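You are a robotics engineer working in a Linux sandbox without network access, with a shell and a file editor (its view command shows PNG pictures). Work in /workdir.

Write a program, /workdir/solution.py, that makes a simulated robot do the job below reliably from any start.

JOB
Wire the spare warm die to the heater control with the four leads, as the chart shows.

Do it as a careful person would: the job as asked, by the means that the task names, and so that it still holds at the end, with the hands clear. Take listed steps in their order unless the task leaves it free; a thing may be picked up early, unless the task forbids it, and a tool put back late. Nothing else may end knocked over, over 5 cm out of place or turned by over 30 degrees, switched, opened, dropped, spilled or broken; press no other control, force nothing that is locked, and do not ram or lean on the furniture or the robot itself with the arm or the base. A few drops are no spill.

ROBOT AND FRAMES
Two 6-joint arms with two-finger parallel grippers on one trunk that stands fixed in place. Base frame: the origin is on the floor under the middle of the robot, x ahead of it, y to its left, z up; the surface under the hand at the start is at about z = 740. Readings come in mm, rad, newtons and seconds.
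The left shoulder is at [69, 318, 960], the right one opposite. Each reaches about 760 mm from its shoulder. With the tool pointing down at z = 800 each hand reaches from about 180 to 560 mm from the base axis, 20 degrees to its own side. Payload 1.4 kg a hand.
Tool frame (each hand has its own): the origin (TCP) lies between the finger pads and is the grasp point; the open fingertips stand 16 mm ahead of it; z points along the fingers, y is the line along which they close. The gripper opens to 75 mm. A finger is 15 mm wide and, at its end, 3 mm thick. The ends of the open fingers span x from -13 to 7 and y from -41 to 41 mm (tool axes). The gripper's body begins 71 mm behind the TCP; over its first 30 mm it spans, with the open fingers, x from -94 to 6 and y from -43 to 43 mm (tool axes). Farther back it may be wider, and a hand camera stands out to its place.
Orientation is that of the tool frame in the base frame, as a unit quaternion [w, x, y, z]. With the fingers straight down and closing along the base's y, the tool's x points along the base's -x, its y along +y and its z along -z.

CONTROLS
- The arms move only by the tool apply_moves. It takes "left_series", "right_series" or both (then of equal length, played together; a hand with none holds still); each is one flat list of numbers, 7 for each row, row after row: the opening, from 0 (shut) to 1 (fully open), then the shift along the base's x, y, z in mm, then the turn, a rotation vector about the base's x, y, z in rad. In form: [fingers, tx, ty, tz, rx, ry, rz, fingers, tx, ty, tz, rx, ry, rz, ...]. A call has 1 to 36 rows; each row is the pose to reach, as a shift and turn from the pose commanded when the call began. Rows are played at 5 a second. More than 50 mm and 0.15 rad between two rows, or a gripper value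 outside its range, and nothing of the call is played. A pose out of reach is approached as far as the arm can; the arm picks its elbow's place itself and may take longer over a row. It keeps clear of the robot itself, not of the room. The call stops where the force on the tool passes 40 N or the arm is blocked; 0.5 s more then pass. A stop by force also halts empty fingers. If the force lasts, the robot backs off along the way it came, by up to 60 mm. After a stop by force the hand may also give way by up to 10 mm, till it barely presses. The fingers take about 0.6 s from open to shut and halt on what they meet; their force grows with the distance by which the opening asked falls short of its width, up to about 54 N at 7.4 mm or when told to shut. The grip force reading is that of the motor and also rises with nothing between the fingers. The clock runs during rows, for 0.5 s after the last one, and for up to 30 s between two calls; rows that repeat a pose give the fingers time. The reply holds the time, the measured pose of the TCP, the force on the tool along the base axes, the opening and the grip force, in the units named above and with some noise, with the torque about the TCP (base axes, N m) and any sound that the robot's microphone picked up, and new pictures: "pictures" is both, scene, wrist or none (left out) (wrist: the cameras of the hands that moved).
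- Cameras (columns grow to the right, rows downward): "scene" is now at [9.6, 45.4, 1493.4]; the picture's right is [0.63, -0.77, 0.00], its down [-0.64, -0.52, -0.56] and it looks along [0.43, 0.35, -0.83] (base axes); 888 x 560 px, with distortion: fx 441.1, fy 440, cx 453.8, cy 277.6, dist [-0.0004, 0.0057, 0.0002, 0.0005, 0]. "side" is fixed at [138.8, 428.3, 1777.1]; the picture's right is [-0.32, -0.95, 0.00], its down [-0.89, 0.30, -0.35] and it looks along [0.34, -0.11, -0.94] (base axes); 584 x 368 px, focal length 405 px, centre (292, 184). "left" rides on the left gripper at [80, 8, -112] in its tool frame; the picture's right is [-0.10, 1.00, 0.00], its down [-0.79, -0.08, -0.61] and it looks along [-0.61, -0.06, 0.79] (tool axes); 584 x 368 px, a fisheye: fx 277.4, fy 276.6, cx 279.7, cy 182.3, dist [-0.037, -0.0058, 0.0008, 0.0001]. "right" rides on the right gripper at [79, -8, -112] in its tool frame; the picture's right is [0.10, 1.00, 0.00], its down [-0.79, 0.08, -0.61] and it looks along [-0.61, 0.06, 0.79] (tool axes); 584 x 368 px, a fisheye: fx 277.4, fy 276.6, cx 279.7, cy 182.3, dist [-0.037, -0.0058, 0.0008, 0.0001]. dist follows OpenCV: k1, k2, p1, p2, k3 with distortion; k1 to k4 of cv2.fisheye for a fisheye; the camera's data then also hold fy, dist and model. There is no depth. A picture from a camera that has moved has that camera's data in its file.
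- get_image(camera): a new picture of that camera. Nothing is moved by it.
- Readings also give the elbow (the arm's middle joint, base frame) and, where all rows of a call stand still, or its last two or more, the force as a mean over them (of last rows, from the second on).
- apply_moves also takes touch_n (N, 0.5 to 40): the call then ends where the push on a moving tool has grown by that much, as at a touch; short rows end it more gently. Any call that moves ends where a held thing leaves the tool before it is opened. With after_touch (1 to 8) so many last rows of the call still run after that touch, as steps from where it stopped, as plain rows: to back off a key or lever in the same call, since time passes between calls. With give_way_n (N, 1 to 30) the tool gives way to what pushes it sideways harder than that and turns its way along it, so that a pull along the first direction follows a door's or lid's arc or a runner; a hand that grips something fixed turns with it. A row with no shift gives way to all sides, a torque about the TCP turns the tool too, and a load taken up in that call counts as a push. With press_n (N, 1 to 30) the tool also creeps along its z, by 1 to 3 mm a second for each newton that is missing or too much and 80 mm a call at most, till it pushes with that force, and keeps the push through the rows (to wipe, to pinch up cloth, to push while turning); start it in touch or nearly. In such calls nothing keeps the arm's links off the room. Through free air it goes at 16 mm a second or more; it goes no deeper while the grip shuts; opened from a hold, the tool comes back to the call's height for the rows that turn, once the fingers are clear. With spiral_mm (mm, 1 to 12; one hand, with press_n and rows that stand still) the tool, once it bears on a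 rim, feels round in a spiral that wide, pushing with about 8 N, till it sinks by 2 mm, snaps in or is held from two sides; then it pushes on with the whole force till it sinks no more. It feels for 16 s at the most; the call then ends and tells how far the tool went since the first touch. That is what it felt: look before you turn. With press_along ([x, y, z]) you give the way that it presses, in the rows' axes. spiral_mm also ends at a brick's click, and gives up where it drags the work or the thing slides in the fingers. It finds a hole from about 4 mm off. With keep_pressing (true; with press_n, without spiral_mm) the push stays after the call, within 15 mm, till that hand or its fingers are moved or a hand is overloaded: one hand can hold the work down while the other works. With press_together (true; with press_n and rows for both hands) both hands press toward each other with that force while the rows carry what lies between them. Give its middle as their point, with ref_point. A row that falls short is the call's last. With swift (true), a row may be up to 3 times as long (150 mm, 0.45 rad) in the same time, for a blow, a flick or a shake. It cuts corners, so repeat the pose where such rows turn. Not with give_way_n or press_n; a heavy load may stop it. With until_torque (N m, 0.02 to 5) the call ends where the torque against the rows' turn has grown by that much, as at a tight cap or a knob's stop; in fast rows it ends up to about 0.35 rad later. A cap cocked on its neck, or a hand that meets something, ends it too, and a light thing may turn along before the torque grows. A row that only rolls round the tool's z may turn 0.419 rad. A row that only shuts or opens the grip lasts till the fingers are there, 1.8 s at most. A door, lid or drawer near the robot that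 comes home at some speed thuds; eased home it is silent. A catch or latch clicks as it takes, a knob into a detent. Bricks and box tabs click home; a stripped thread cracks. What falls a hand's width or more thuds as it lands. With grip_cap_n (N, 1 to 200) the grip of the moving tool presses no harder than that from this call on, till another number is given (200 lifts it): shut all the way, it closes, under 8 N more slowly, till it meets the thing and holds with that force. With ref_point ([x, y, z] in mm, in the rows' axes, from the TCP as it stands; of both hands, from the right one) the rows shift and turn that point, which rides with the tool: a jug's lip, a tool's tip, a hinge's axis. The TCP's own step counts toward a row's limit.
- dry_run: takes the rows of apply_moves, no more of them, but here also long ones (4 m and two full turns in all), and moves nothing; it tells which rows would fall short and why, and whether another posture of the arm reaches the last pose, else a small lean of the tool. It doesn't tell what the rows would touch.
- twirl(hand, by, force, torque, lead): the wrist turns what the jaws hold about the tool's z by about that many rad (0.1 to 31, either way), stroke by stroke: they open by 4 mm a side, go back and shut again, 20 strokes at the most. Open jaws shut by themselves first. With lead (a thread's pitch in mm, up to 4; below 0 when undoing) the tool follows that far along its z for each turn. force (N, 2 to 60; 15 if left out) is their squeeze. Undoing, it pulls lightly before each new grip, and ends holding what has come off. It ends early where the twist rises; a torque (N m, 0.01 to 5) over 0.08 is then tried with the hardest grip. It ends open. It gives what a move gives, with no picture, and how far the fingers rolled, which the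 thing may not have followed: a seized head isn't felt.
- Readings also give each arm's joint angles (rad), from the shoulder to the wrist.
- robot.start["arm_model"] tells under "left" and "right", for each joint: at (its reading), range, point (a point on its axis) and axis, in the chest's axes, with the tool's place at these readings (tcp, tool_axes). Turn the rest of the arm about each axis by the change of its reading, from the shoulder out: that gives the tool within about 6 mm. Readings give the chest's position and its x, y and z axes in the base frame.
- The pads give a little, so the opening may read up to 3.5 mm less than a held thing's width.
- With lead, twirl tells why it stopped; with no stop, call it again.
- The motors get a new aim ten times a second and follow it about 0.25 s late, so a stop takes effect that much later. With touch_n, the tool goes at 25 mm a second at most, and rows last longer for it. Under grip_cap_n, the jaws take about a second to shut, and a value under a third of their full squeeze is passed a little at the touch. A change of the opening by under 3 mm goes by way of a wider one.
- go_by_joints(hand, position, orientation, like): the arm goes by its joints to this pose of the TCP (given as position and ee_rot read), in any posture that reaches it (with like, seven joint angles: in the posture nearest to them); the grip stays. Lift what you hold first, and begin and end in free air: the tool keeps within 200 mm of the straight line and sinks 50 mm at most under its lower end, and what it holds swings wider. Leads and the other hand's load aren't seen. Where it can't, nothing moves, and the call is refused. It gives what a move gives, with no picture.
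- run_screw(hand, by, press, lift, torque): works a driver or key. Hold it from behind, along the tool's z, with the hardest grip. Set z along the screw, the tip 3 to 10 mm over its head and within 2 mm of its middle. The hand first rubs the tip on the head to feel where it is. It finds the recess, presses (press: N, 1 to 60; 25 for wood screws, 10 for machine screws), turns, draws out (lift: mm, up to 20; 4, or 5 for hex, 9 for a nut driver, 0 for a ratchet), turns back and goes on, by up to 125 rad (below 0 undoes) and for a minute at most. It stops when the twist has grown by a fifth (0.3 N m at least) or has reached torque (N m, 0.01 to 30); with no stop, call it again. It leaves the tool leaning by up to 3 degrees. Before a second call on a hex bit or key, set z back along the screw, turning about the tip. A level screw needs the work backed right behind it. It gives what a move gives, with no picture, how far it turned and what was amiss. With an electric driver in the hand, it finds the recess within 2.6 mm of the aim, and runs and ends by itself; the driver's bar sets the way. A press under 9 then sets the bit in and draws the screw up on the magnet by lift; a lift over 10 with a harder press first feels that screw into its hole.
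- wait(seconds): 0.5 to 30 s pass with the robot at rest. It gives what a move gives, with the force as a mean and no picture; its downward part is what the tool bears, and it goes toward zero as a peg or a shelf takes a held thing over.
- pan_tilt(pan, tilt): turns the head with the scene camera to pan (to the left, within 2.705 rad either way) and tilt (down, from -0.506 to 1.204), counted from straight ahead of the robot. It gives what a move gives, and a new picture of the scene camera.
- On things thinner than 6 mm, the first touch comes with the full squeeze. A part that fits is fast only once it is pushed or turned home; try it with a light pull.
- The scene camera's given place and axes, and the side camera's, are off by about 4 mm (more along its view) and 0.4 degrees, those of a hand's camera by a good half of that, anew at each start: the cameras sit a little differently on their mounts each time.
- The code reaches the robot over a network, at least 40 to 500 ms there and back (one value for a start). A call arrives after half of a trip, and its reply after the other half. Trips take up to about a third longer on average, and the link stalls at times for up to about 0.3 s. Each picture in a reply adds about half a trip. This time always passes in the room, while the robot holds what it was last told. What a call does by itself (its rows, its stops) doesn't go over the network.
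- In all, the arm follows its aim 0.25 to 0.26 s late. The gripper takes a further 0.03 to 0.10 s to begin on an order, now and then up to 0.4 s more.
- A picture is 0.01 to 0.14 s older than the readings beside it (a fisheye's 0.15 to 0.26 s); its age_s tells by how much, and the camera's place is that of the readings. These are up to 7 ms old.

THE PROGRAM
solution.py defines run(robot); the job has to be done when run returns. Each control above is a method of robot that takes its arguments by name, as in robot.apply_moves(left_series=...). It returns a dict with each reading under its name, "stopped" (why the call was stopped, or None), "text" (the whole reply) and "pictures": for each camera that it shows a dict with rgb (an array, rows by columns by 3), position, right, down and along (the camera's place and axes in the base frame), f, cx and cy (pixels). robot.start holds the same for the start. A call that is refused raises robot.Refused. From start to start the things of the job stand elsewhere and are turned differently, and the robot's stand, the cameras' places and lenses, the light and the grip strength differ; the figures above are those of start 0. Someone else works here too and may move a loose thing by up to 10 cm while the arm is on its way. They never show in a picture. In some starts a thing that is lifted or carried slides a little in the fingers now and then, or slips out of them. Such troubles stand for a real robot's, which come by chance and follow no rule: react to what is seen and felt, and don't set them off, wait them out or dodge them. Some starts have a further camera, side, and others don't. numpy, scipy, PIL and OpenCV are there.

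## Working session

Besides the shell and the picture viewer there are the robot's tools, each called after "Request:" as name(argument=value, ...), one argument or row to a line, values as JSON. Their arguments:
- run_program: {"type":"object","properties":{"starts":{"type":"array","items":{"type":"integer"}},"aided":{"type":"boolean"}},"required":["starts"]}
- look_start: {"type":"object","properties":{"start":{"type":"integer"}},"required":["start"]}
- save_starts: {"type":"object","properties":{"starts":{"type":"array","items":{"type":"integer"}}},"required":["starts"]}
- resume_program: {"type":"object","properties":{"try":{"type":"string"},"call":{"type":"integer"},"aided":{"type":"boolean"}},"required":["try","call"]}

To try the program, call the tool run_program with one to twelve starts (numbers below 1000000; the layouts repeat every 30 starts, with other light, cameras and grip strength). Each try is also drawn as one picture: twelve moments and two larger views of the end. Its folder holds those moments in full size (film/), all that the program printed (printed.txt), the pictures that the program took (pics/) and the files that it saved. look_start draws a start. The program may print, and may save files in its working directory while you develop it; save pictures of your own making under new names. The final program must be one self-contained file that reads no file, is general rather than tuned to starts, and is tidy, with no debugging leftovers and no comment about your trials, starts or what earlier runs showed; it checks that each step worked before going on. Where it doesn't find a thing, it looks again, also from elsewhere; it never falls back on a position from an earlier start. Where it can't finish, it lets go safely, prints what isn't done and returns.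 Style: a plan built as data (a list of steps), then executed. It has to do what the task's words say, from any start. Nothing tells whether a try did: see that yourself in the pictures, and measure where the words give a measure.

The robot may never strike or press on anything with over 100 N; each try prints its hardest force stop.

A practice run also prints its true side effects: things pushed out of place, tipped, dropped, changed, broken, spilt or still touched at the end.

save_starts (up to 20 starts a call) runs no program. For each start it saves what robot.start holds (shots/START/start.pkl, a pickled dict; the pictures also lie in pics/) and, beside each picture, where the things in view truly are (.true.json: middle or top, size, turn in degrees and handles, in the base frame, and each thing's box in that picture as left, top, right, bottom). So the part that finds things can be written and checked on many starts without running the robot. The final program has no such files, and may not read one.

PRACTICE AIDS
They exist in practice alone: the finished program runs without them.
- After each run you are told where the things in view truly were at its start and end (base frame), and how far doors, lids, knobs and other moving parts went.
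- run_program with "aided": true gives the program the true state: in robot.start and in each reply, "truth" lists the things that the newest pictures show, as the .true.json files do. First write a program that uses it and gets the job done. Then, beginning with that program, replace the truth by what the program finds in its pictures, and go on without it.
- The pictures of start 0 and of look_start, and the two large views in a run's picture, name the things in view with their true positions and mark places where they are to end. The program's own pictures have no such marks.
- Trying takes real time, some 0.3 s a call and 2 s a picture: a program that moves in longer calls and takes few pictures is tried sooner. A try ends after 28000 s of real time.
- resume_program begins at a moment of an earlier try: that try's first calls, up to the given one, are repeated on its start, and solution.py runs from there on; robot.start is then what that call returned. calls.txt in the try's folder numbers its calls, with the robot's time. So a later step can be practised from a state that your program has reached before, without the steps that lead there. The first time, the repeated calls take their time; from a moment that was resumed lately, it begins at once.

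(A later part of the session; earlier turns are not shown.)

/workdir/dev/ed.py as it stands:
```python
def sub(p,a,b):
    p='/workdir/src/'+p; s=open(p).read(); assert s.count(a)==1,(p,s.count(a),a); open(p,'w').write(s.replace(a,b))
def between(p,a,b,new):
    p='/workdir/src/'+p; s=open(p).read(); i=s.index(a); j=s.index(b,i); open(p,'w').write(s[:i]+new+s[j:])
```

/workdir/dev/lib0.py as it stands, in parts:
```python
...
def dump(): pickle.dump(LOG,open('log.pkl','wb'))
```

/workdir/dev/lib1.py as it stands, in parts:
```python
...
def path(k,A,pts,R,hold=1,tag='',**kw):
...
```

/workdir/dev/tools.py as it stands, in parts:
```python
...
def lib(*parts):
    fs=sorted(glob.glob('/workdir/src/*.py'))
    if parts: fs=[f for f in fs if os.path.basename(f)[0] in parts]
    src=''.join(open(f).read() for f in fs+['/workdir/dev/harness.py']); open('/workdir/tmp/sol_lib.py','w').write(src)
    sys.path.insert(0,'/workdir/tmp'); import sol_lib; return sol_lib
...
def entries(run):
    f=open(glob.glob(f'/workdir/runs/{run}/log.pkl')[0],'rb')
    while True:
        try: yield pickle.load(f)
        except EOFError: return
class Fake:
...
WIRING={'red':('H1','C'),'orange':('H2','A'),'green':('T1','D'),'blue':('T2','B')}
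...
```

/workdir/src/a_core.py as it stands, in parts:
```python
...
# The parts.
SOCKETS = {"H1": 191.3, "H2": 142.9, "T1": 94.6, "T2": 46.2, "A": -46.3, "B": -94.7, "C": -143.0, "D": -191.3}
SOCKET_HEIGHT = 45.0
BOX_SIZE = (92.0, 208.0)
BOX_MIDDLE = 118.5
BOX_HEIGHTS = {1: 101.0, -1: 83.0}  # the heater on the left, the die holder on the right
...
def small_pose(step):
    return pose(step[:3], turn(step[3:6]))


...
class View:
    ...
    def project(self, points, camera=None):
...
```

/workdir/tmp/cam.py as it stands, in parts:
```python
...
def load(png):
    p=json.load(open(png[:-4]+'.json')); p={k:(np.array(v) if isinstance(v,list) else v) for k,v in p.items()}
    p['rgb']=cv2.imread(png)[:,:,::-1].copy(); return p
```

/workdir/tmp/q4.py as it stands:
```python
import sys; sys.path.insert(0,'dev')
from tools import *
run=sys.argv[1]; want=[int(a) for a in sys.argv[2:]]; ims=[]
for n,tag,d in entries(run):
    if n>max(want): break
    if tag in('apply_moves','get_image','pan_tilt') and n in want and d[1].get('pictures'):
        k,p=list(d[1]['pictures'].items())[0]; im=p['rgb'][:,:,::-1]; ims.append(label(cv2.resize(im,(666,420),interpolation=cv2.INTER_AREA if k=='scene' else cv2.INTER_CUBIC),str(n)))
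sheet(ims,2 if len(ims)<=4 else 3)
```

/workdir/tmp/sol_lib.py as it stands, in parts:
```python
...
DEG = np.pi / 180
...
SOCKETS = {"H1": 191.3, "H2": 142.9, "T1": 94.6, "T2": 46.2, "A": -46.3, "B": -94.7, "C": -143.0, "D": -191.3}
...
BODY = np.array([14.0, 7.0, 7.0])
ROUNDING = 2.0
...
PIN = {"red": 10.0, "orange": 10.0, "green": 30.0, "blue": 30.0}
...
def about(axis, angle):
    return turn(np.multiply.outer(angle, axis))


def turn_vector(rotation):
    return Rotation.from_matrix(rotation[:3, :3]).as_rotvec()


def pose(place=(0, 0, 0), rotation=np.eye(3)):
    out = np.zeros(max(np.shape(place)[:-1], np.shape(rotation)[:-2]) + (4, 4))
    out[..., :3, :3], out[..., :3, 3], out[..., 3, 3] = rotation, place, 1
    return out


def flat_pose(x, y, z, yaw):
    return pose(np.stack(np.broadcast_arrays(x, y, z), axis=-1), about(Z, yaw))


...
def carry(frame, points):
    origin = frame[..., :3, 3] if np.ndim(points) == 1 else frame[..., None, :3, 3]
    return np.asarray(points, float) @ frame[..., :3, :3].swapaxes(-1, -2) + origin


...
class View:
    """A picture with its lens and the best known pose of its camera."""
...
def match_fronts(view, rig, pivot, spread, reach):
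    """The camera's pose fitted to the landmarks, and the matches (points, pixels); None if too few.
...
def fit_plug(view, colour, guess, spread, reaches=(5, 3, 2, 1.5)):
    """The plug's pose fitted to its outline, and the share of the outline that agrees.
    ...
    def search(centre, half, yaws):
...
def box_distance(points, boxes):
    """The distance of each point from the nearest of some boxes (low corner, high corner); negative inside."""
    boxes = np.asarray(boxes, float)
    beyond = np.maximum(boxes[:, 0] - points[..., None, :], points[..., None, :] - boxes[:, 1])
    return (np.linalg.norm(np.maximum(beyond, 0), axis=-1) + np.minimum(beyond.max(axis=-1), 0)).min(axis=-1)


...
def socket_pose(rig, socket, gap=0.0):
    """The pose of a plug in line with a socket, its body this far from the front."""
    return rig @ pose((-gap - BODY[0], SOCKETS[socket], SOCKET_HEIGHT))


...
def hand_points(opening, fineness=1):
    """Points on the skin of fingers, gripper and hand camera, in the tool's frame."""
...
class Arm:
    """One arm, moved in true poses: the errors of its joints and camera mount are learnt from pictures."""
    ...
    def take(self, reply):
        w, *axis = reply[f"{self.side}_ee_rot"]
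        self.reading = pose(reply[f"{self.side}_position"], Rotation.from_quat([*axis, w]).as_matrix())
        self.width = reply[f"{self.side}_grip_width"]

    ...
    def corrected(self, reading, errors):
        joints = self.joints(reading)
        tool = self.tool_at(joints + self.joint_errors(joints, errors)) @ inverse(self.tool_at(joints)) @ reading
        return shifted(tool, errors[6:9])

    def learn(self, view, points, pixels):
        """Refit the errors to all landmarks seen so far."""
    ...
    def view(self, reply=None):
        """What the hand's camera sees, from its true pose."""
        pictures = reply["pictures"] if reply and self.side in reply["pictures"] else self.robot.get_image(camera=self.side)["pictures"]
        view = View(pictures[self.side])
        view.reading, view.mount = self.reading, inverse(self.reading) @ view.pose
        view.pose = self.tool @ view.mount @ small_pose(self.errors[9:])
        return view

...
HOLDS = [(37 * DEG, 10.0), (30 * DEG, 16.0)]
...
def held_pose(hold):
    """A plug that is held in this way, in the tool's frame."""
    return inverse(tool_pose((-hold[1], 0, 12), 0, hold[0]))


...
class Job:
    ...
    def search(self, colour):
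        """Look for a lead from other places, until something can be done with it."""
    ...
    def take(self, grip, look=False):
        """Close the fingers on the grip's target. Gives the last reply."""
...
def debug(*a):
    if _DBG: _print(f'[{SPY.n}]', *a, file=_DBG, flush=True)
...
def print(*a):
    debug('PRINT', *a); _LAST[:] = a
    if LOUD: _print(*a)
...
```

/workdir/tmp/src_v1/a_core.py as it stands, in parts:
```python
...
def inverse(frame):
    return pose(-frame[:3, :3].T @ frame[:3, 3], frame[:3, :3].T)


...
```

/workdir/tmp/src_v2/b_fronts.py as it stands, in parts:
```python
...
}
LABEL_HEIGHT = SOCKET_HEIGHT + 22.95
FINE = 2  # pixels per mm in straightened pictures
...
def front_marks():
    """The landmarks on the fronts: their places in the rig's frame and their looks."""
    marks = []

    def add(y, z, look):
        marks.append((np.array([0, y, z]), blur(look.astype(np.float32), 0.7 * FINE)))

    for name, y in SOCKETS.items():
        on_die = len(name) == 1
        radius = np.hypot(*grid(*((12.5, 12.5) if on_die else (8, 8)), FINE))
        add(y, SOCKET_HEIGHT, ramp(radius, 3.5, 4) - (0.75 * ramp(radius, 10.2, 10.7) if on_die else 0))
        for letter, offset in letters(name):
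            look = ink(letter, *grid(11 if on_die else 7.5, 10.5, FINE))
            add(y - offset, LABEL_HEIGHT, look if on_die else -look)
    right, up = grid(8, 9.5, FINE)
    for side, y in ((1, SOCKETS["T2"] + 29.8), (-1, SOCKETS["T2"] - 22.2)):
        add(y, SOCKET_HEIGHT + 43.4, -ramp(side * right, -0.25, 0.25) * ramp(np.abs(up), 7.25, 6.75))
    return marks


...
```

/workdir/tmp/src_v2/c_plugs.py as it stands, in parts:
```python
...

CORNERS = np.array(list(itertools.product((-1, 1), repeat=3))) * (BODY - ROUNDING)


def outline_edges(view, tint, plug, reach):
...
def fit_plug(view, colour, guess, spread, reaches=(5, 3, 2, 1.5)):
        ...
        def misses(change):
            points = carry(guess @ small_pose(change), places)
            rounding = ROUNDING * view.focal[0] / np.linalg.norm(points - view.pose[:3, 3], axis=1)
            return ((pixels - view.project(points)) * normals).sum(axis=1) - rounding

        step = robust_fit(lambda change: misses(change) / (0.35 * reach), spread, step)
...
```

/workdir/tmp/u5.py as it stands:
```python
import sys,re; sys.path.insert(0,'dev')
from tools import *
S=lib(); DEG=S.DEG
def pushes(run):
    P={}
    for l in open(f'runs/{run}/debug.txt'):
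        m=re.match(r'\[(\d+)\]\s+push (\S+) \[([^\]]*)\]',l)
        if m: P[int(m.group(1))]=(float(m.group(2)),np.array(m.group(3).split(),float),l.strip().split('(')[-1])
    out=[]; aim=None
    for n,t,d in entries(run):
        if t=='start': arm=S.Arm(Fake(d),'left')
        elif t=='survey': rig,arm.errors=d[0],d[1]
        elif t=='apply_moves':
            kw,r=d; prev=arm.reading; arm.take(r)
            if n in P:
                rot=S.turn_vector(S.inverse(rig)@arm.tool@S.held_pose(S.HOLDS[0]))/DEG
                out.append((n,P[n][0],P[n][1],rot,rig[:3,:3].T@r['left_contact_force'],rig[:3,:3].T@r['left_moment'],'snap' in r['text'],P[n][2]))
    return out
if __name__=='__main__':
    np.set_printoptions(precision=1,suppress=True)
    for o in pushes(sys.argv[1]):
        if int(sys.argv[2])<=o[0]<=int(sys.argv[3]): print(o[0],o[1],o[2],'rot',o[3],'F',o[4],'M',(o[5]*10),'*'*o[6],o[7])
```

```bash
cd /workdir; python3 tmp/u5.py 026_start3 44 71 | awk '$2>=0'; cat > tmp/u8.py <<'E'
import sys; sys.path.insert(0,'dev')
from tools import *
S=lib(); DEG=S.DEG
for roll in (0,10,20,25,30):
  for pitch in (31,34,37,40,43):
    print('roll',roll,'pitch',pitch,[round(float(S.box_distance(S.carry(S.socket_pose(np.eye(4),'H2')@S.pose((0,0,0),S.about(S.X,roll*DEG))@S.inverse(S.held_pose((pitch*DEG,h))),S.hand_points(14,12)),S.RIG_BOXES).min()),1) for h in (6,10,14,18)])
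E
python3 tmp/u8.py
```

```text
46 0.0 [-28.2  -0.1   0. ] rot [ 0.1 -0.1 -0.1] F [-0.9  2.1  0.5] M [0.3 0.1 0.2]  [407.0, 228.0, 787.0], 92)
47 0.0 [-24.8   0.8   0.7] rot [ 0.1 -0.1 -0.1] F [-1.5  1.8  0.2] M [-0.2 -0.2  0.2]  [409.0, 231.0, 788.0], 92)
48 0.0 [-22.1   0.2   0.9] rot [ 0.1  0.  -0.2] F [-2.5  1.1  0.4] M [ 0.2 -0.9  0.4]  [411.0, 232.0, 788.0], 92)
49 0.0 [-21.9  -0.2  -0.2] rot [ 0.   0.3 -0.4] F [-1.9  1.2  0.9] M [ 0.5 -0.5  0.4]  [411.0, 232.0, 787.0], 91)
50 3.0 [-20.7   0.6  -1.9] rot [ 0.3  0.3 -0.4] F [-4.1  0.9 -1.5] M [0.5 0.8 0.1]  [412.0, 234.0, 786.0], 91)
51 6.0 [-15.1   1.5  -3.1] rot [-0.1  0.   0.2] F [-3.5 -6.2 -5.9] M [1.7 1.5 1.2]  [415.0, 237.0, 785.0], 91)
52 4.0 [-11.3   1.1  -3.6] rot [-0.2  0.2  0.2] F [-2.2  0.9 -1.7] M [ 0.4  2.5 -0.2]  [418.0, 240.0, 784.0], 91)
53 4.0 [-9.7  1.3 -3.8] rot [ 0.1  0.2 -0.2] F [-4.7  0.8 -1.3] M [-0.  -0.1  0.3]  [419.0, 241.0, 784.0], 91)
54 4.0 [-5.9  1.6 -3.7] rot [-0.1  0.3 -0. ] F [-3.9  0.5 -2.5] M [0.8 1.1 0. ]  [422.0, 244.0, 785.0], 91)
55 4.0 [-4.6  1.5 -3.7] rot [ 0.1  0.5 -0.2] F [-5.1  3.3 -0.6] M [-0.2 -0.2  0.5]  [423.0, 245.0, 785.0], 91)
56 7.0 [-2.9  1.6 -3.6] rot [ 0.3  0.2 -0.3] F [-7.1 -0.9 -1.9] M [-1.  -0.1  0.9]  [424.0, 246.0, 784.0], 91)
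57 7.0 [-2.4  1.5 -3.8] rot [ 0.3  0.4 -0.3] F [-7.8  0.2  0.1] M [-0.3  0.4  0.9]  [424.0, 246.0, 785.0], 91)
58 10.0 [-1.8  1.5 -3.9] rot [ 0.2  0.2 -0. ] F [-11.7   2.4  -1.3] M [0.6 1.8 0.2]  [424.0, 247.0, 785.0], 91)
59 13.0 [ 4.4  1.9 -3.7] rot [-0.1 -0.5  0.6] F [-9.9 -1.9 -2.9] M [ 0.4  2.5 -1.1]  [429.0, 251.0, 784.0], 91)
60 11.0 [ 4.3  1.8 -3.8] rot [-0.1 -0.3  0.4] F [-10.4   1.   -2.1] M [-2.2 -0.5  0.1]  [429.0, 251.0, 784.0], 91)
61 14.0 [ 4.6  1.9 -3.8] rot [-0.1 -0.6  0.4] F [-14.8   1.4  -2.3] M [-1.2 -2.   1.3]  [429.0, 251.0, 784.0], 91)
62 17.0 [ 4.6  2.1 -3.9] rot [-0.1 -0.7  0.6] F [-17.2  -1.1  -2.5] M [ 0.9 -2.3  1. ]  [429.0, 251.0, 784.0], 91)
63 20.0 [ 4.9  2.  -3.9] rot [-0.2 -0.9  0.7] F [-20.5   5.3  -2.7] M [-0.3 -2.5  0.5]  [429.0, 251.0, 784.0], 91)
64 0.0 [ 4.   1.3 -2.9] rot [0.  0.1 0. ] F [-1.7 -1.7 -3. ] M [ 1.1 -4.4  1.4]  [429.0, 251.0, 784.0], 91)
65 -0.0 [ 2.2 -0.  -3.3] rot [-0.   0.1 -0.1] F [ 2.2 -1.4 -2.2] M [ 0.5  1.5 -0.7]  [429.0, 251.0, 784.0], 91)
66 -0.0 [ 2.2 -0.1 -3.1] rot [-0.1  0.2 -0.2] F [ 2.8 -1.6 -3.1] M [ 1.   2.5 -0.7]  [429.0, 251.0, 784.0], 91)
roll 0 pitch 31 [-2.3, 1.1, 4.9, 8.8]
roll 0 pitch 34 [-0.4, 3.4, 7.4, 11.4]
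roll 0 pitch 37 [1.9, 5.9, 9.9, 13.8]
roll 0 pitch 40 [4.3, 8.3, 12.3, 16.3]
roll 0 pitch 43 [6.2, 10.2, 14.2, 18.2]
roll 10 pitch 31 [-3.2, -0.1, 3.8, 7.7]
roll 10 pitch 34 [-1.1, 2.7, 6.6, 10.5]
roll 10 pitch 37 [1.5, 5.4, 9.3, 13.3]
roll 10 pitch 40 [4.0, 8.0, 12.0, 16.0]
roll 10 pitch 43 [6.2, 10.2, 14.2, 18.2]
roll 20 pitch 31 [-4.7, -1.4, 0.9, 3.1]
roll 20 pitch 34 [-2.2, -0.1, 3.0, 6.2]
roll 20 pitch 37 [0.7, 3.1, 6.3, 9.5]
roll 20 pitch 40 [2.8, 6.3, 9.6, 12.9]
roll 20 pitch 43 [5.9, 9.4, 12.9, 16.4]
roll 25 pitch 31 [-5.9, -3.7, -1.5, 0.7]
roll 25 pitch 34 [-4.1, -2.0, 0.1, 3.1]
roll 25 pitch 37 [-1.2, 1.1, 3.6, 6.7]
roll 25 pitch 40 [0.5, 3.6, 7.0, 10.3]
roll 25 pitch 43 [3.8, 7.0, 10.5, 14.0]
roll 30 pitch 31 [-8.7, -6.7, -4.6, -2.6]
roll 30 pitch 34 [-6.0, -3.9, -1.8, 0.3]
roll 30 pitch 37 [-4.1, -1.9, 0.3, 3.3]
roll 30 pitch 40 [-1.2, 1.2, 3.9, 7.1]
roll 30 pitch 43 [0.8, 4.2, 7.6, 11.0]
```

```bash
cd /workdir; dev/seg 026_start3 0 46 160; cat tmp/t4.py; python3 tmp/q4.py 026_start3 37 40 43 71
```

```text
[5] rig [496.4 191.1] 45.647889756541154 0.6317567
[6] chart 0 0.95 {'red': ('H1', 'C'), 'orange': ('H2', 'A'), 'green': ('T1', 'D'), 'blue': ('T2', 'B')}
[9]   calib [-120.  -60. -180.] (19, 6.3)
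[11]   calib [-120.  100.   97.] (14, 4.2)
[13]   calib [-170.  100.  105.] (15, 1.4)
[15]   calib [-170.  -60.  115.] (7, 1.2)
[15] route risk 12.7
[17]   calib [-80. -60. 140.] (13, 1.3)
[19]   calib [-80. -60. 158.] (11, 0.8)
[21]   calib [-80. 100. 150.] (14, 1.3)
[23]   calib [-80. 100. 158.] (16, 1.1)
[25]   calib [-170.  -60. -167.] (16, 0.5)
[27]   calib [-170.  100. -150.] (8, 1.6)
[29]   calib [ -80.  100. -140.] (15, 1.5)
[29] errors [ 0.6 -0.5 -0.1 -3.4 -0.9 -1.2] [-20.9  -5.    5.5   2.7  -4.5  -1.6] [-0.2  0.1 -0. ]
[29] approach H1 0.0 10.0 0 22.0 0
[29] approach C 0.2 10.0 -10 22.0 0
[29] approach H2 0.0 10.0 0 22.0 0
[29] approach A 0.0 10.0 0 22.0 0
[29] approach T1 0.0 10.0 0 42.0 0
[29] approach D 0.44 10.0 -25 42.0 0
[29] approach T2 0.0 10.0 0 42.0 0
[29] approach B 0.0 10.0 0 42.0 0
[33] survey {'red': (2, 43), 'orange': (2, 45), 'green': (2, 45), 'blue': (2, 44)}
[33]   PLUG green [  8. 316.  86.] -> T1 style 37 -13 -24 (0.8, 0.0)
[36]      fits [0.95, 0.82, 0.91]
[36]      plug seen [-5.6  8.4 -2.4] 4 1.23 0.95
[37]      fits [0.94, 0.85, 0.84]
[37]      plug seen [-0.4  1.  -1.4] 1 1.16 0.94
[39]      down [-0.2 -1.4  6.5]
[40]      shut 13.1
[40]      held [-3.3  0.3 -2.5] 0.83 roll 0
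[43]      refit [-0.1 -0.6 -0.6] -5.8 0.95
[46]       push 0.0 [-28.2  -0.1   0. ] [-0.3  0.3] ([407.0, 228.0, 787.0], 92)
import sys,re; sys.path.insert(0,'dev')
from tools import *
S=lib(); DEG=S.DEG; np.set_printoptions(precision=1,suppress=True,linewidth=190); ims=[]
run=sys.argv[1]
for n in map(int,sys.argv[2:]):
    p,arm,log=state(S,run,n); v=arm.view(log[n][2]); m=S.match_fronts(v,p.rig,arm.tool[:3,3],(3,.15*DEG),10)
    rig=v.pose@S.inverse(m[0])@p.rig; print(n,len(m[1]),(S.inverse(p.rig)@rig)[:3,3],S.carry(S.inverse(p.rig)@rig,(0,191.3,45)),S.carry(S.inverse(p.rig),m[1]).round().tolist(),np.abs(v.project(m[1],m[0])-m[2]).max(axis=1),arm.joints(arm.reading))
    k=2; im=cv2.resize(v.rgb[:,:,::-1],None,fx=k,fy=k,interpolation=cv2.INTER_CUBIC); im=(255*(im/255)**.6).astype(np.uint8)
    for r,c in ((p.rig,(0,0,255)),(rig,(0,255,0))):
        for u in v.project(S.carry(r,[(0,y,45) for y in S.SOCKETS.values()])): cv2.drawMarker(im,tuple(((u+.5)*k).astype(int)),c,0,9,1)
    for u in m[2]: cv2.circle(im,tuple(((u+.5)*k).astype(int)),5,(0,255,255),1)
    ims.append(im[::-1,::-1].copy())
sheet(ims,1)
```

View /workdir/tmp/a.png

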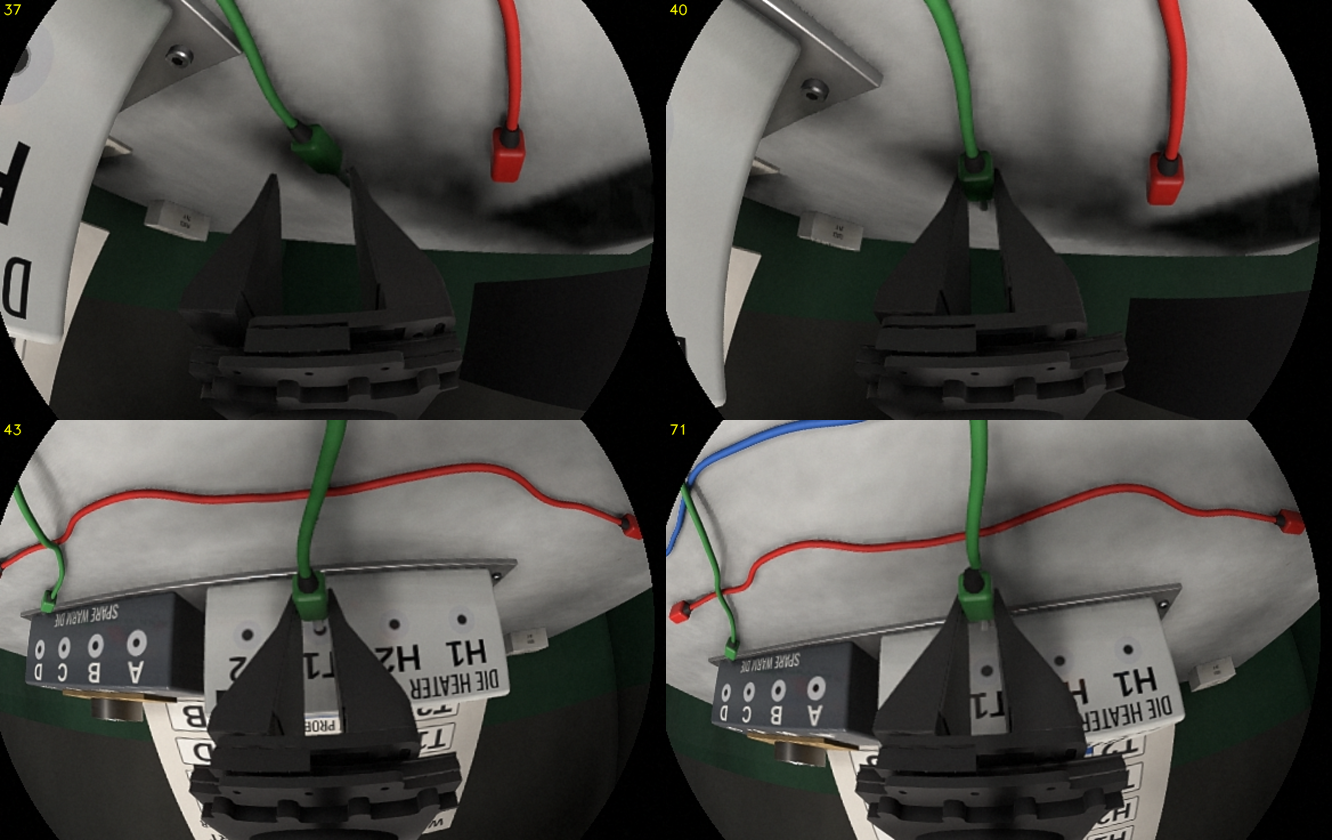

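```bash
cd /workdir; cat > tmp/u9.py <<'E'
import sys,re,glob; sys.path.insert(0,'dev')
from tools import *
S=lib(); DEG=S.DEG; np.set_printoptions(precision=1,suppress=True)
def true_rig(s):
    s%=30
    return S.flat_pose(*((430,260.5,740,45*DEG) if s in(15,16,24) else (499,187,740,45*DEG) if s in (3,19,25,28,29) else (540,329.5,740,0)))
if __name__=='__main__':
  for d in sorted(glob.glob(f'runs/{sys.argv[1]}*')):
    rig=true_rig(int(d.split('start')[1])); L=open(d+'/debug.txt').read().split('\n')
    print(d,[l for l in L if 'errors' in l][0])
    for i,l in enumerate(L):
        if ' PLUG ' in l: c=l.split()[2]; so=re.search(r'-> (\w+)',l).group(1); seen=[]; at=re.search(r'\[([^\]]*)\] ->',l).group(1)
        if 'plug seen' in l: seen.append(l.split('seen')[1].split(']')[0].split()[-1])
        if 'down' in l: down=l.split('down')[1]
        if ' held [' in l: held=l.split('held')[1].split(']')[0]
        if 'refit' in l and 'push' in L[i+1]:
            A=re.findall(r'\[([^\]]*)\]',L[i+1]); pl=np.array(A[1].split(),float); tr=np.array(A[3].split(','),float)
            home=S.carry(rig,(-15 if S.PIN[c]==10 else -5,S.SOCKETS[so],45)); t=rig[:3,:3].T@(tr-home)
            print('  ',l.split()[0],c[0],so,at,'seen z',*seen[-2:],'dn',down,'held',held,'err',pl-t,'T',L[i+1].split()[-1])
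E
python3 tmp/u9.py 026 | tr -s ' '
```

```text
runs/026_start15 [28] errors [-1. -0.6 0.3 3.7 -1.2 2.5] [22.9 13.6 1.3 0.6 -3. -1.6] [-0.2 -0. -0. ]Traceback (most recent call last):
  File "/workdir/tmp/u9.py", line 13, in <module>
    if 'plug seen' in l: seen.append(l.split('seen')[1].split(']')[0].split()[-1])
                         ^^^^
NameError: name 'seen' is not defined. Did you mean: 'sheet'?
```

```bash
cd /workdir; sed -i 's/^if __name__==.__main__.:/seen=[]\nif __name__=="__main__":/' tmp/u9.py; python3 tmp/u9.py 026 | tr -s ' '
```

```text
runs/026_start15 [28] errors [-1. -0.6 0.3 3.7 -1.2 2.5] [22.9 13.6 1.3 0.6 -3. -1.6] [-0.2 -0. -0. ]
 [78] g T1 -216. 34. -164. seen z 0.3 1.3 dn [-0.4 -1.3 3.4] held [ 0.3 0.1 -0.5 err [-0.7 0.9 -0.6] T 90)
 [113] g D -97. -258. -101. seen z -2.8 -1.5 dn [-1.3 0. 4.6] held [-3.8 0.3 2.2 err [ 4.6 0.3 -0.8] T 95)
 [187] r H1 21. 298. 76. seen z -1.9 0. dn [1.2 1.2 5. ] held [ 1. -0.2 -1.1 err [ 2.5 4.4 -0.1] T 94)
 [305] r C -176. -156. -104. seen z 0.1 0.9 dn [-3.4 -1. 2.9] held [ 4.8 1.1 -0.3 err [ 1.3 -0.9 -1.1] T 92)
 [336] b B -131. -272. -95. seen z -0.3 -0.3 dn [-1.6 -1. 3. ] held [ 1.7 0.7 -0.4 err [ 0.2 -0.2 -0.5] T 90)
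 [469] o A -77. -321. -77. seen z -1.2 -0.3 dn [-1. -0.2 3.5] held [-0.5 1.2 0.5 err [-1.4 -0.2 0.1] T 91)
 [603] o H2 -88. 22. -26. seen z -2.1 -1. dn [-2. 2.1 4.3] held [ 1.8 -0.1 -1.3 err [ 2.4 1.2 -1.2] T 88)
 [688] b T2 -275. -27. -179. seen z 1.9 1.9 dn [-0.7 -2.2 3.5] held [-4.1 0.2 3.1 err [ 0.1 0.1 -0.9] T 92)
runs/026_start3 [29] errors [ 0.6 -0.5 -0.1 -3.4 -0.9 -1.2] [-20.9 -5. 5.5 2.7 -4.5 -1.6] [-0.2 0.1 -0. ]
 [43] g T1 8. 316. 86. seen z -2.4 -1.4 dn [-0.2 -1.4 6.5] held [-3.3 0.3 -2.5 err [ 2.9 0.5 -2. ] T 92)
 [106] g T1 -116. 126. 20. seen z -1.8 -1.2 dn [-0.6 -0.6 5.4] held [ 1.1 0.2 -2.8 err [ 1.1 -0.2 -2.8] T 89)
 [158] g D -135. -155. -58. seen z -0.7 -1. dn [-0. 0.5 6.1] held [-0.3 -0.7 -1.6 err [ 0.2 -3.9 -1.2] T 89)
 [195] r H1 -78. 328. 86. seen z -0.5 -1.2 dn [-1.6 -0.8 5.6] held [ 2. 0.2 -2.1 err [ 0.1 0.7 -1.6] T 91)
 [222] r C -93. -156. -70. seen z -0.9 -1. dn [-0.7 -0.5 5.4] held [ 0.6 -0.2 -1.2 err [ 0.1 -1.7 -0.5] T 91)
 [252] b B -162. -232. -94. seen z -0.2 1. dn [-0.9 -0.2 5. ] held [ 2.8 -0.6 -2.1 err [-1.3 -1.5 -1.2] T 91)
 [301] b T2 -123. 185. 38. seen z -2.2 -2. dn [-1.3 -2.3 6.3] held [ 0. -0.6 -2.9 err [ 1.1 -1.1 -2. ] T 91)
 [353] o A -236. -218. -97. seen z 1.6 2.2 dn [-1.4 0.6 4.9] held [ 4.5 -0.5 -0.4 err [-0.6 -1.6 -1.6] T 92)
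 [381] o H2 -80. 221. 38. seen z -1.9 -2.1 dn [-1.8 -0.2 6.1] held [ 2.3 0.2 -1.7 err [-0.7 0.1 -1.3] T 90)
runs/026_start4 [33] errors [ 0.5 0.5 -0.1 -0.1 0.9 -1.1] [ 5.6 11.9 6.6 0.6 3.3 -0.4] [-0.2 0.1 0. ]
 [48] r C -110. -149. -102. seen z 1.2 1.2 dn [ 0.8 -1.9 0. ] held [ 0.2 -0.9 2.7 err [ 1.7 0.6 -1. ] T 92)
 [93] r H1 -226. 108. 60. seen z 1.7 2.1 dn [0. 0.8 1.4] held [-1. 0. 2.3 err [ 3.3 -1.7 -0.7] T 90)
 [122] g T1 -184. 189. 117. seen z 1.8 2.3 dn [-1.3 0.6 0.7] held [ 0.8 -0.1 3.9 err [ 2.1 -0.4 -1.1] T 92)
 [158] g D -48. -299. -78. seen z -1.3 -1.9 dn [-1.5 -1.3 1.9] held [ 0.7 -1. 2.1 err [ 3.7 -1.6 -0.9] T 91)
 [194] b B -153. -164. -99. seen z 1.8 1.9 dn [-0.9 -1.7 0. ] held [ 1.2 -0.8 3.1 err [ 0.8 0.8 -0.5] T 95)
 [204] b B -153. -164. -99. seen z 1.8 1.9 dn [-0.9 -1.7 0. ] held [ 1.2 -0.8 3.1 err [ 0.6 -1.5 -3.2] T 95)
 [214] b B -153. -164. -99. seen z 1.8 1.9 dn [-0.9 -1.7 0. ] held [ 1.2 -0.8 3.1 err [0.8 0.6 1.5] T 95)
 [282] b T2 -78. 288. 72. seen z -0.3 -0.1 dn [-1.2 0.5 1.2] held [0.6 0. 3.2 err [ 2.5 -0.3 -0.7] T 93)
 [315] o H2 -255. 148. 99. seen z 3.2 2.6 dn [-0.6 0.1 1.4] held [-0.6 0.1 4.2 err [ 0.8 -1.3 -0.2] T 92)
 [344] o A -209. -246. -96. seen z 1.9 2.9 dn [-0.6 -3. 0. ] held [ 0.2 -1. 3.2 err [ 2.1 -3. -2.1] T 90)
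runs/026_start5 [33] errors [ 0.5 0.5 0.3 -1.2 0.2 -2.4] [ 0. 2.3 9.1 1.4 -0.3 1.1] [-0.4 0.1 -0. ]
 [48] r C -33. -345. -93. seen z -0.9 -1.4 dn [-1.2 -0.8 1.3] held [ 1.2 -0.9 3.2 err [ 4.3 -1.5 -2.4] T 90)
 [92] r H1 -135. -26. 21. seen z 1.6 1. dn [-2.2 1.1 1.1] held [-0.8 -1.2 2.6 err [ 4.9 -1.3 -1.4] T 87)
 [124] g D -79. -173. -81. seen z -2.4 -1.5 dn [-0.1 -1.8 2.5] held [-0.6 -0.7 1. err [ 3.8 0.1 -0.9] T 92)
 [175] g T1 -146. 200. 99. seen z -0.2 0.4 dn [-1.3 -0.1 2.5] held [1. 0.4 2.8 err [ 2.3 -0.7 -1.2] T 91)
 [209] b T2 -98. 402. 84. seen z 0.9 0.4 dn [-1.3 0.8 1.2] held [1.9 0.1 2.5 err [ 2.3 -0.5 -1.4] T 91)
 [351] o H2 -205. 243. 75. seen z 2.8 2.3 dn [-3.6 1.9 1.7] held [ 4.8 -0.1 2.6 err [ 2.3 -0.8 -0.9] T 92)
 [381] o A -267. -214. -102. seen z 4.1 3.1 dn [-1.2 -1.7 1.8] held [-0.9 -0.3 3.8 err [ 2. -1.7 -1.6] T 92)
 [570] b B -205. -22. -102. seen z 0.2 1.1 dn [ 0.8 -2.6 2.4] held [-3.3 -0.9 1.9 err [ 2.8 -0.6 -0.9] T 89)
```

```bash
cd /workdir; cat > tmp/v1.py <<'E'
import sys,re,glob; sys.path.insert(0,'dev')
from tools import *
S=lib(); DEG=S.DEG; np.set_printoptions(precision=1,suppress=True)
def true_rig(s):
    s%=30
    return S.flat_pose(*((431.3,261.8,740,45*DEG) if s in(15,16,24) else (502.5,190.2,740,45*DEG) if s in (3,19,25,28,29) else (540,329.5,740,0)))
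if __name__=="__main__":
  out=[]
  for d in sorted(glob.glob('runs/02[46]*')):
    T=true_rig(int(d.split('start')[1])); want={}
    for l in open(d+'/debug.txt'):
        if ' PLUG ' in l: c=l.split()[2]; so=re.search(r'-> (\w+)',l).group(1); first=True
        if 'refit' in l and first: want[int(l[1:].split(']')[0])]=(c,so); first=False
    for n,t,e in entries(d[5:]):
        if t=='start': arm=S.Arm(Fake(e),'left')
        elif t=='survey': rig,arm.errors=e[0],e[1]
        elif t=='apply_moves':
            arm.take(e[1])
            if n in want and e[1].get('pictures'):
                v=arm.view(e[1]); m=S.match_fronts(v,rig,arm.tool[:3,3],(3,.15*DEG),10)
                if not m: continue
                c,so=want[n]; tr=min([t for t in e[1]['truth'] if t['name']==c+' plug'],key=lambda t:np.linalg.norm(np.array(t['centre'])-arm.tool[:3,3]))
                out.append((d,n,c,so,e[1]['pictures']['left'],v.pose,arm.tool,v.pose@S.inverse(m[0])@rig@S.inverse(T),tr,len(m[1])))
  pickle.dump(out,open('tmp/heldpics.pkl','wb')); print(len(out))
E
python3 tmp/v1.py; cat > tmp/v2.py <<'E'
import sys,re,glob; sys.path.insert(0,'dev')
from tools import *
S=lib(); DEG=S.DEG; np.set_printoptions(precision=1,suppress=True)
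R=[]
for d,n,c,so,pic,vp,tool,W,tr,k in pickle.load(open('tmp/heldpics.pkl','rb')):
    v=S.View(pic); v.pose=vp; nom=tool@S.held_pose(S.HOLDS[0]); rot=nom[:3,:3]@S.about(S.Y,-(tr['tilt']-90)*DEG)
    p=S.carry(W,np.array(tr['centre']))+rot[:,0]*(1 if S.PIN[c]==10 else -9); true=S.pose(p,rot)
    if np.linalg.norm(p-nom[:3,3])>14: continue
    f,sh=S.fit_plug(v,c,true,np.r_[8,3,4,[.3*DEG]*3],(5,3,2,1.5,1.5))
    R.append((d[5:],c,(S.inverse(true)@f)[:3,3],(S.inverse(nom)@true)[:3,3],sh))
for d in sorted({r[0] for r in R}):
    A=np.array([np.r_[r[2],r[3]] for r in R if r[0]==d]); print(d,len(A),'fit-true',A.mean(0)[:3],A.std(0)[:3],'true-nominal',A.mean(0)[3:],A.std(0)[3:])
for c in S.PIN:
    A=np.array([np.r_[r[2],r[3]] for r in R if r[1]==c]); print(c,len(A),'fit-true',A.mean(0)[:3],A.std(0)[:3],'true-nominal',A.mean(0)[3:],A.std(0)[3:])
E
python3 tmp/v2.py
```

```text
65
024_start0 8 fit-true [ 2.  -1.  -0.5] [0.7 0.9 0.5] true-nominal [-3.1  0.3  1.8] [1.5 1.1 1.1]
024_start1 8 fit-true [ 2.7 -0.8 -1.3] [0.7 0.7 0.5] true-nominal [-0.3  1.4  3.3] [0.8 0.8 0.6]
024_start15 6 fit-true [ 7.4  0.5 -1.6] [3.8 1.3 0.6] true-nominal [ 4.4 -0.1  1.4] [2.9 1.5 0.5]
024_start19 8 fit-true [ 1.4 -1.2 -1.1] [1.2 0.8 0.8] true-nominal [-2.7  0.6  0.4] [1.7 0.7 1. ]
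026_start15 10 fit-true [ 2.4 -0.2 -1. ] [1.4 0.8 0.4] true-nominal [-1.5  0.6  1.6] [4.6 0.8 2.1]
026_start3 9 fit-true [ 4.5 -1.6 -1.7] [0.7 0.9 0.4] true-nominal [-2.6  1.5 -0.9] [3.1 0.8 0.5]
026_start4 8 fit-true [ 2.8 -0.9 -0.8] [0.8 0.9 0.3] true-nominal [-1.5  0.4  2.7] [1.2 0.9 0.5]
026_start5 8 fit-true [ 3.4 -1.1 -1. ] [0.9 1.  0.7] true-nominal [-2.9  0.2  3. ] [3.4 1.  1. ]
red 19 fit-true [ 4.2 -0.4 -1.1] [3.3 1.4 0.6] true-nominal [-0.1  0.3  1.6] [3.9 1.4 1.6]
orange 16 fit-true [ 2.3 -0.7 -1.1] [1.1 0.9 0.6] true-nominal [-1.1  0.6  1.8] [3.2 0.9 1.6]
green 16 fit-true [ 3.2 -1.1 -1.4] [1.2 0.9 0.4] true-nominal [-3.2  1.   1.5] [2.9 1.1 2. ]
blue 14 fit-true [ 2.8 -1.2 -1.1] [1.2 0.6 0.9] true-nominal [-1.9  0.9  1.7] [2.7 0.6 1.7]
```

```bash
cd /workdir; PYTHONPATH=dev python3 - <<'E'
from ed import *
sub('c_plugs.py','CORNERS = np.array(list(itertools.product((-1, 1), repeat=3))) * (BODY - ROUNDING)\n','CORNERS = np.array(list(itertools.product((-1, 1), repeat=3))) * (BODY - ROUNDING)\nEDGE_INSET = 0.3  # pixels by which the colour ends inside the outline\n')
sub('c_plugs.py','.sum(axis=1) - rounding\n','.sum(axis=1) - rounding + EDGE_INSET\n')
E
python3 tmp/v2.py
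```

```text
024_start0 8 fit-true [-1.1 -0.8  0.7] [0.7 0.9 0.5] true-nominal [-3.1  0.3  1.8] [1.5 1.1 1.1]
024_start1 8 fit-true [-0.6 -0.6 -0.1] [0.7 0.7 0.5] true-nominal [-0.3  1.4  3.3] [0.8 0.8 0.6]
024_start15 6 fit-true [ 3.6  0.7 -0.3] [3.4 1.3 0.6] true-nominal [ 4.4 -0.1  1.4] [2.9 1.5 0.5]
024_start19 8 fit-true [-1.7 -1.   0. ] [1.3 0.8 0.9] true-nominal [-2.7  0.6  0.4] [1.7 0.7 1. ]
026_start15 10 fit-true [-0.7 -0.   0. ] [1.2 0.8 0.4] true-nominal [-1.5  0.6  1.6] [4.6 0.8 2.1]
026_start3 9 fit-true [ 1.2 -1.3 -0.5] [0.8 0.9 0.4] true-nominal [-2.6  1.5 -0.9] [3.1 0.8 0.5]
026_start4 8 fit-true [-0.1 -0.7  0.4] [0.7 0.9 0.4] true-nominal [-1.5  0.4  2.7] [1.2 0.9 0.5]
026_start5 8 fit-true [ 0.5 -0.9  0.1] [0.8 1.  0.6] true-nominal [-2.9  0.2  3. ] [3.4 1.  1. ]
red 19 fit-true [ 0.8 -0.2  0.2] [3.  1.4 0.6] true-nominal [-0.1  0.3  1.6] [3.9 1.4 1.6]
orange 16 fit-true [-0.7 -0.5 -0. ] [1.1 0.9 0.6] true-nominal [-1.1  0.6  1.8] [3.2 0.9 1.6]
green 16 fit-true [ 0.1 -0.9 -0.2] [1.2 0.9 0.4] true-nominal [-3.2  1.   1.5] [2.9 1.1 2. ]
blue 14 fit-true [-0.2 -1.   0.1] [1.2 0.6 0.9] true-nominal [-1.9  0.9  1.7] [2.7 0.6 1.7]
```

```bash
cd /workdir; cat > tmp/v3.py <<'E'
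import sys,re,glob; sys.path.insert(0,'dev')
from tools import *
S=lib(); DEG=S.DEG; np.set_printoptions(precision=2,suppress=True)
D=pickle.load(open('tmp/heldpics.pkl','rb'))
for sp in (0.3,1,1.5,2,3,6):
  R=[]
  for d,n,c,so,pic,vp,tool,W,tr,k in D:
    if '024_start15' in d: continue
    v=S.View(pic); v.pose=vp; nom=tool@S.held_pose(S.HOLDS[0]); rot=nom[:3,:3]@S.about(S.Y,-(tr['tilt']-90)*DEG)
    p=S.carry(W,np.array(tr['centre']))+rot[:,0]*(1 if S.PIN[c]==10 else -9); true=S.pose(p,rot)
    if np.linalg.norm(p-nom[:3,3])>14: continue
    f,sh=S.fit_plug(v,c,nom,np.r_[4,1.5,4,.3*DEG,sp*DEG,.3*DEG],(8,5,3,2,1.5))
    tip=S.X*(14+S.PIN[c])
    R.append(np.r_[90-tr['tilt'],S.turn_vector(S.inverse(nom)@f)[1]/DEG,S.carry(S.inverse(true)@f,tip)-tip,S.PIN[c],sh])
  R=np.array(R); R=R[abs(R[:,0])<8]; e=R[:,1]-R[:,0]; L=R[:,5]==30
  print(sp,len(R),'true %.1f %.1f'%(R[:,0].mean(),R[:,0].std()),'err %.1f %.1f max %.1f'%(e.mean(),e.std(),abs(e).max()),'tip long',R[L,2:5].mean(0),R[L,2:5].std(0),abs(R[L,4]).max().round(1),'short',R[~L,2:5].mean(0),R[~L,2:5].std(0),R[:,6].min().round(2))
E
python3 tmp/v3.py
```

```text
0.3 58 true -0.6 1.7 err 0.5 1.6 max 4.7 tip long [-0.06 -1.04 -0.47] [1.3  0.79 0.84] 2.2 short [-0.45 -0.69  0.13] [1.3  1.07 0.66] 0.74
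1 58 true -0.6 1.7 err -0.4 1.2 max 2.9 tip long [ 0.24 -1.04  0.01] [1.32 0.79 0.62] 1.2 short [-0.08 -0.7   0.23] [1.19 1.08 0.65] 0.77
1.5 58 true -0.6 1.7 err -0.8 1.2 max 3.0 tip long [ 0.48 -1.05  0.2 ] [1.36 0.79 0.61] 1.3 short [ 0.12 -0.71  0.28] [1.19 1.08 0.67] 0.79
2 58 true -0.6 1.7 err -1.0 1.2 max 3.1 tip long [ 0.61 -1.05  0.3 ] [1.42 0.8  0.62] 1.5 short [ 0.24 -0.72  0.3 ] [1.23 1.08 0.67] 0.81
3 58 true -0.6 1.7 err -1.2 1.2 max 3.3 tip long [ 0.75 -1.06  0.4 ] [1.44 0.8  0.64] 1.7 short [ 0.38 -0.73  0.32] [1.25 1.09 0.68] 0.81
6 58 true -0.6 1.7 err -1.0 2.9 max 18.5 tip long [ 1.25 -1.07 -0.1 ] [2.85 0.8  3.  ] 15.6 short [ 0.48 -0.73  0.33] [1.31 1.09 0.69] 0.76
```

```bash
cd /workdir; cat > tmp/v4.py <<'E'
import sys,re,glob; sys.path.insert(0,'dev')
from tools import *
S=lib(); DEG=S.DEG; np.set_printoptions(precision=2,suppress=True)
allr={}
for run in ('024_start0','024_start1','026_start3','026_start4','026_start5','026_start15'):
    views=[]
    for n,t,e in entries(run):
        if t=='start': arm=S.Arm(Fake(e),'left')
        elif t=='survey': rig,err=e[0],e[1]; break
        elif t=='apply_moves' and e[1].get('pictures'): views.append(e[1])
    arm.errors=err
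    for r in views:
        arm.take(r); v=arm.view(r); m=S.match_fronts(v,rig,arm.tool[:3,3],(6,2*DEG),16)
        if m: arm.sightings.append((v,*m[1:]))
    last=arm.sightings.pop()
    for _ in range(2): arm.learn(*last); arm.sightings.pop()
    arm.sightings.append(last); res=[]
    for v,P,U in arm.sightings:
        cam=arm.corrected(v.reading,arm.errors)@v.mount@S.small_pose(arm.errors[9:]); res.append((v.project(P,cam)-U).ravel())
    res=np.concatenate(res); print(run,len(res),'rms %.3f'%res.std(),arm.errors[6:12])
E
python3 tmp/v4.py; cp src/a_core.py tmp/a_core.bak; cp src/b_fronts.py tmp/b_fronts.bak; PYTHONPATH=dev python3 - <<'E'
from ed import *
sub('a_core.py','{"H1": 191.3, "H2": 142.9, "T1": 94.6, "T2": 46.2, "A": -46.3, "B": -94.7, "C": -143.0, "D": -191.3}','{"H1": 190, "H2": 142, "T1": 94, "T2": 46, "A": -46, "B": -94, "C": -142, "D": -190}')
sub('a_core.py','BOX_MIDDLE = 118.5','BOX_MIDDLE = 118.0')
sub('b_fronts.py','SOCKET_HEIGHT + 22.95','SOCKET_HEIGHT + 22.8')
sub('b_fronts.py','+ 29.8), (-1, SOCKETS["T2"] - 22.2)','+ 29.6), (-1, SOCKETS["T2"] - 22.0)')
sub('b_fronts.py','SOCKET_HEIGHT + 43.4','SOCKET_HEIGHT + 43.1')
E
echo; python3 tmp/v4.py
```

```text
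024_start0 306 rms 0.617 [ 9.5   5.1   4.52 -2.17  1.12  0.37]
024_start1 286 rms 0.744 [-18.49  -1.94   3.95  -0.19   0.36  -5.49]
026_start3 296 rms 0.692 [-20.88  -5.04   5.47   2.67  -4.52  -1.63]
026_start4 308 rms 0.624 [ 5.62 11.96  6.48  0.61  3.29 -0.35]
026_start5 308 rms 0.598 [ 0.03  2.33  9.1   1.4  -0.27  1.05]
026_start15 266 rms 0.514 [22.98 13.75  1.26  0.58 -3.04 -1.59]

024_start0 306 rms 0.646 [10.95  5.87  6.61 -2.21  0.49  1.47]
024_start1 284 rms 0.686 [-16.76  -1.86   6.3   -0.24   0.07  -4.74]
026_start3 294 rms 0.718 [-20.12  -6.49   6.14   2.94  -4.74  -1.15]
026_start4 306 rms 0.637 [ 7.03 12.64  8.68  0.63  2.77  0.81]
026_start5 306 rms 0.607 [ 1.46  3.08 11.21  1.43 -0.78  2.19]
026_start15 266 rms 0.680 [23.51 14.29  1.08  0.48 -3.49 -1.26]
```

```bash
cd /workdir; sed -i 's/329.5,740,0/330,740,0/' tmp/v1.py; python3 tmp/v1.py; python3 tmp/v2.py; python3 tmp/v3.py | sed -n 2p
```

```text
65
024_start0 8 fit-true [ 0.1 -0.3  0.3] [0.8 0.3 0.5] true-nominal [-4.4 -0.2  2.2] [1.5 0.3 1.1]
024_start1 8 fit-true [ 0.7 -0.1 -0.4] [0.7 0.4 0.5] true-nominal [-1.6  0.9  3.7] [0.8 0.4 0.5]
024_start15 6 fit-true [ 4.5  0.5 -0.2] [3.2 0.4 0.3] true-nominal [3.4 0.1 1.3] [3.1 0.7 0.4]
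024_start19 8 fit-true [-0.5 -1.  -0.3] [1.4 0.4 0.9] true-nominal [-3.9  0.7  0.7] [1.8 0.4 0.9]
026_start15 10 fit-true [ 0.6 -0.2 -0.2] [1.3 0.3 0.5] true-nominal [-2.7  0.8  1.9] [4.6 0.4 2.2]
026_start3 9 fit-true [ 2.5 -1.5 -0.8] [0.8 0.3 0.5] true-nominal [-3.9  1.6 -0.6] [3.2 0.3 0.5]
026_start4 8 fit-true [ 1.1 -0.2 -0. ] [0.7 0.5 0.4] true-nominal [-2.7 -0.1  3.1] [1.1 0.5 0.5]
026_start5 8 fit-true [ 1.7 -0.4 -0.3] [0.8 0.2 0.7] true-nominal [-4.2 -0.3  3.4] [3.4 0.2 1. ]
red 19 fit-true [ 1.8 -0.2  0. ] [2.9 0.8 0.5] true-nominal [-1.2  0.4  1.8] [4.  0.8 1.7]
orange 16 fit-true [ 0.5 -0.7 -0.3] [1.1 0.5 0.6] true-nominal [-2.3  0.8  2.1] [3.2 0.7 1.6]
green 16 fit-true [ 1.4 -0.3 -0.5] [1.2 0.6 0.4] true-nominal [-4.5  0.4  1.8] [2.8 0.8 2. ]
blue 14 fit-true [ 1.  -0.5 -0.2] [1.2 0.6 0.9] true-nominal [-3.2  0.4  2. ] [2.7 0.6 1.7]
1 58 true -0.6 1.7 err -0.4 1.2 max 2.9 tip long [ 1.55 -0.57 -0.32] [1.33 0.65 0.66] 1.6 short [ 1.13 -0.71 -0.08] [1.22 0.63 0.67] 0.77
```

```bash
cd /workdir; cat > tmp/v5.py <<'E'
"""v5.py run...: how seated plugs moved"""
import sys,re,glob; sys.path.insert(0,'dev'); sys.path.insert(0,'tmp')
from tools import *
from v1 import true_rig,S,DEG
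for d in sorted(glob.glob(f'runs/{sys.argv[1]}*')):
    T=true_rig(int(d.split('start')[1])); last={}; hist={}
    for n,t,e in entries(d[5:]):
        if t in('start','survey'): continue
        for th in e[1].get('truth') or []:
            if th['name'].endswith('plug'):
                c=th['name'].split()[0]; p=S.carry(S.inverse(T),np.array(th['centre']))
                for so in WIRING[c]:
                    q=p-(-15 if S.PIN[c]==10 else -5,S.SOCKETS[so],45)
                    if abs(q[1])<8 and abs(q[2])<8 and q[0]>-12:
                        if so not in last and 'snap' not in e[1]['text']: continue
                        if so not in last or np.abs(q-last[so]).max()>1.4: last[so]=q; hist.setdefault(so,[]).append(f"{n}:{q[0]:.0f},{q[1]:.0f},{q[2]:.0f}t{th['tilt']}")
    print(d)
    for so,h in hist.items():
        if len(h)>1: print('   ',so,' '.join(h[:16]))
E
python3 tmp/v5.py 026;  python3 tmp/v5.py 024
```

```text
runs/026_start15
    H1 207:-1,1,-2t94 230:-1,-1,-2t96 235:-1,1,-2t95 378:-1,-4,-1t94 379:-2,-6,-2t95 382:-3,-2,-1t92
    A 479:-1,-0,0t90 496:-1,-2,0t90 638:-1,-0,0t90 649:-1,-2,0t90
    H2 616:-1,-0,1t88 649:-1,-3,0t90 655:-1,-1,0t91
runs/026_start3
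    T1 123:-1,1,0t89 124:0,1,0t89
runs/026_start4
runs/026_start5
    H1 106:-1,0,1t86 538:-1,-1,-1t93
    A 393:-1,0,-1t92 507:-1,-2,-1t94 538:-2,3,0t91 553:-2,1,0t91
runs/024_start0
runs/024_start1
runs/024_start15
runs/024_start19
```

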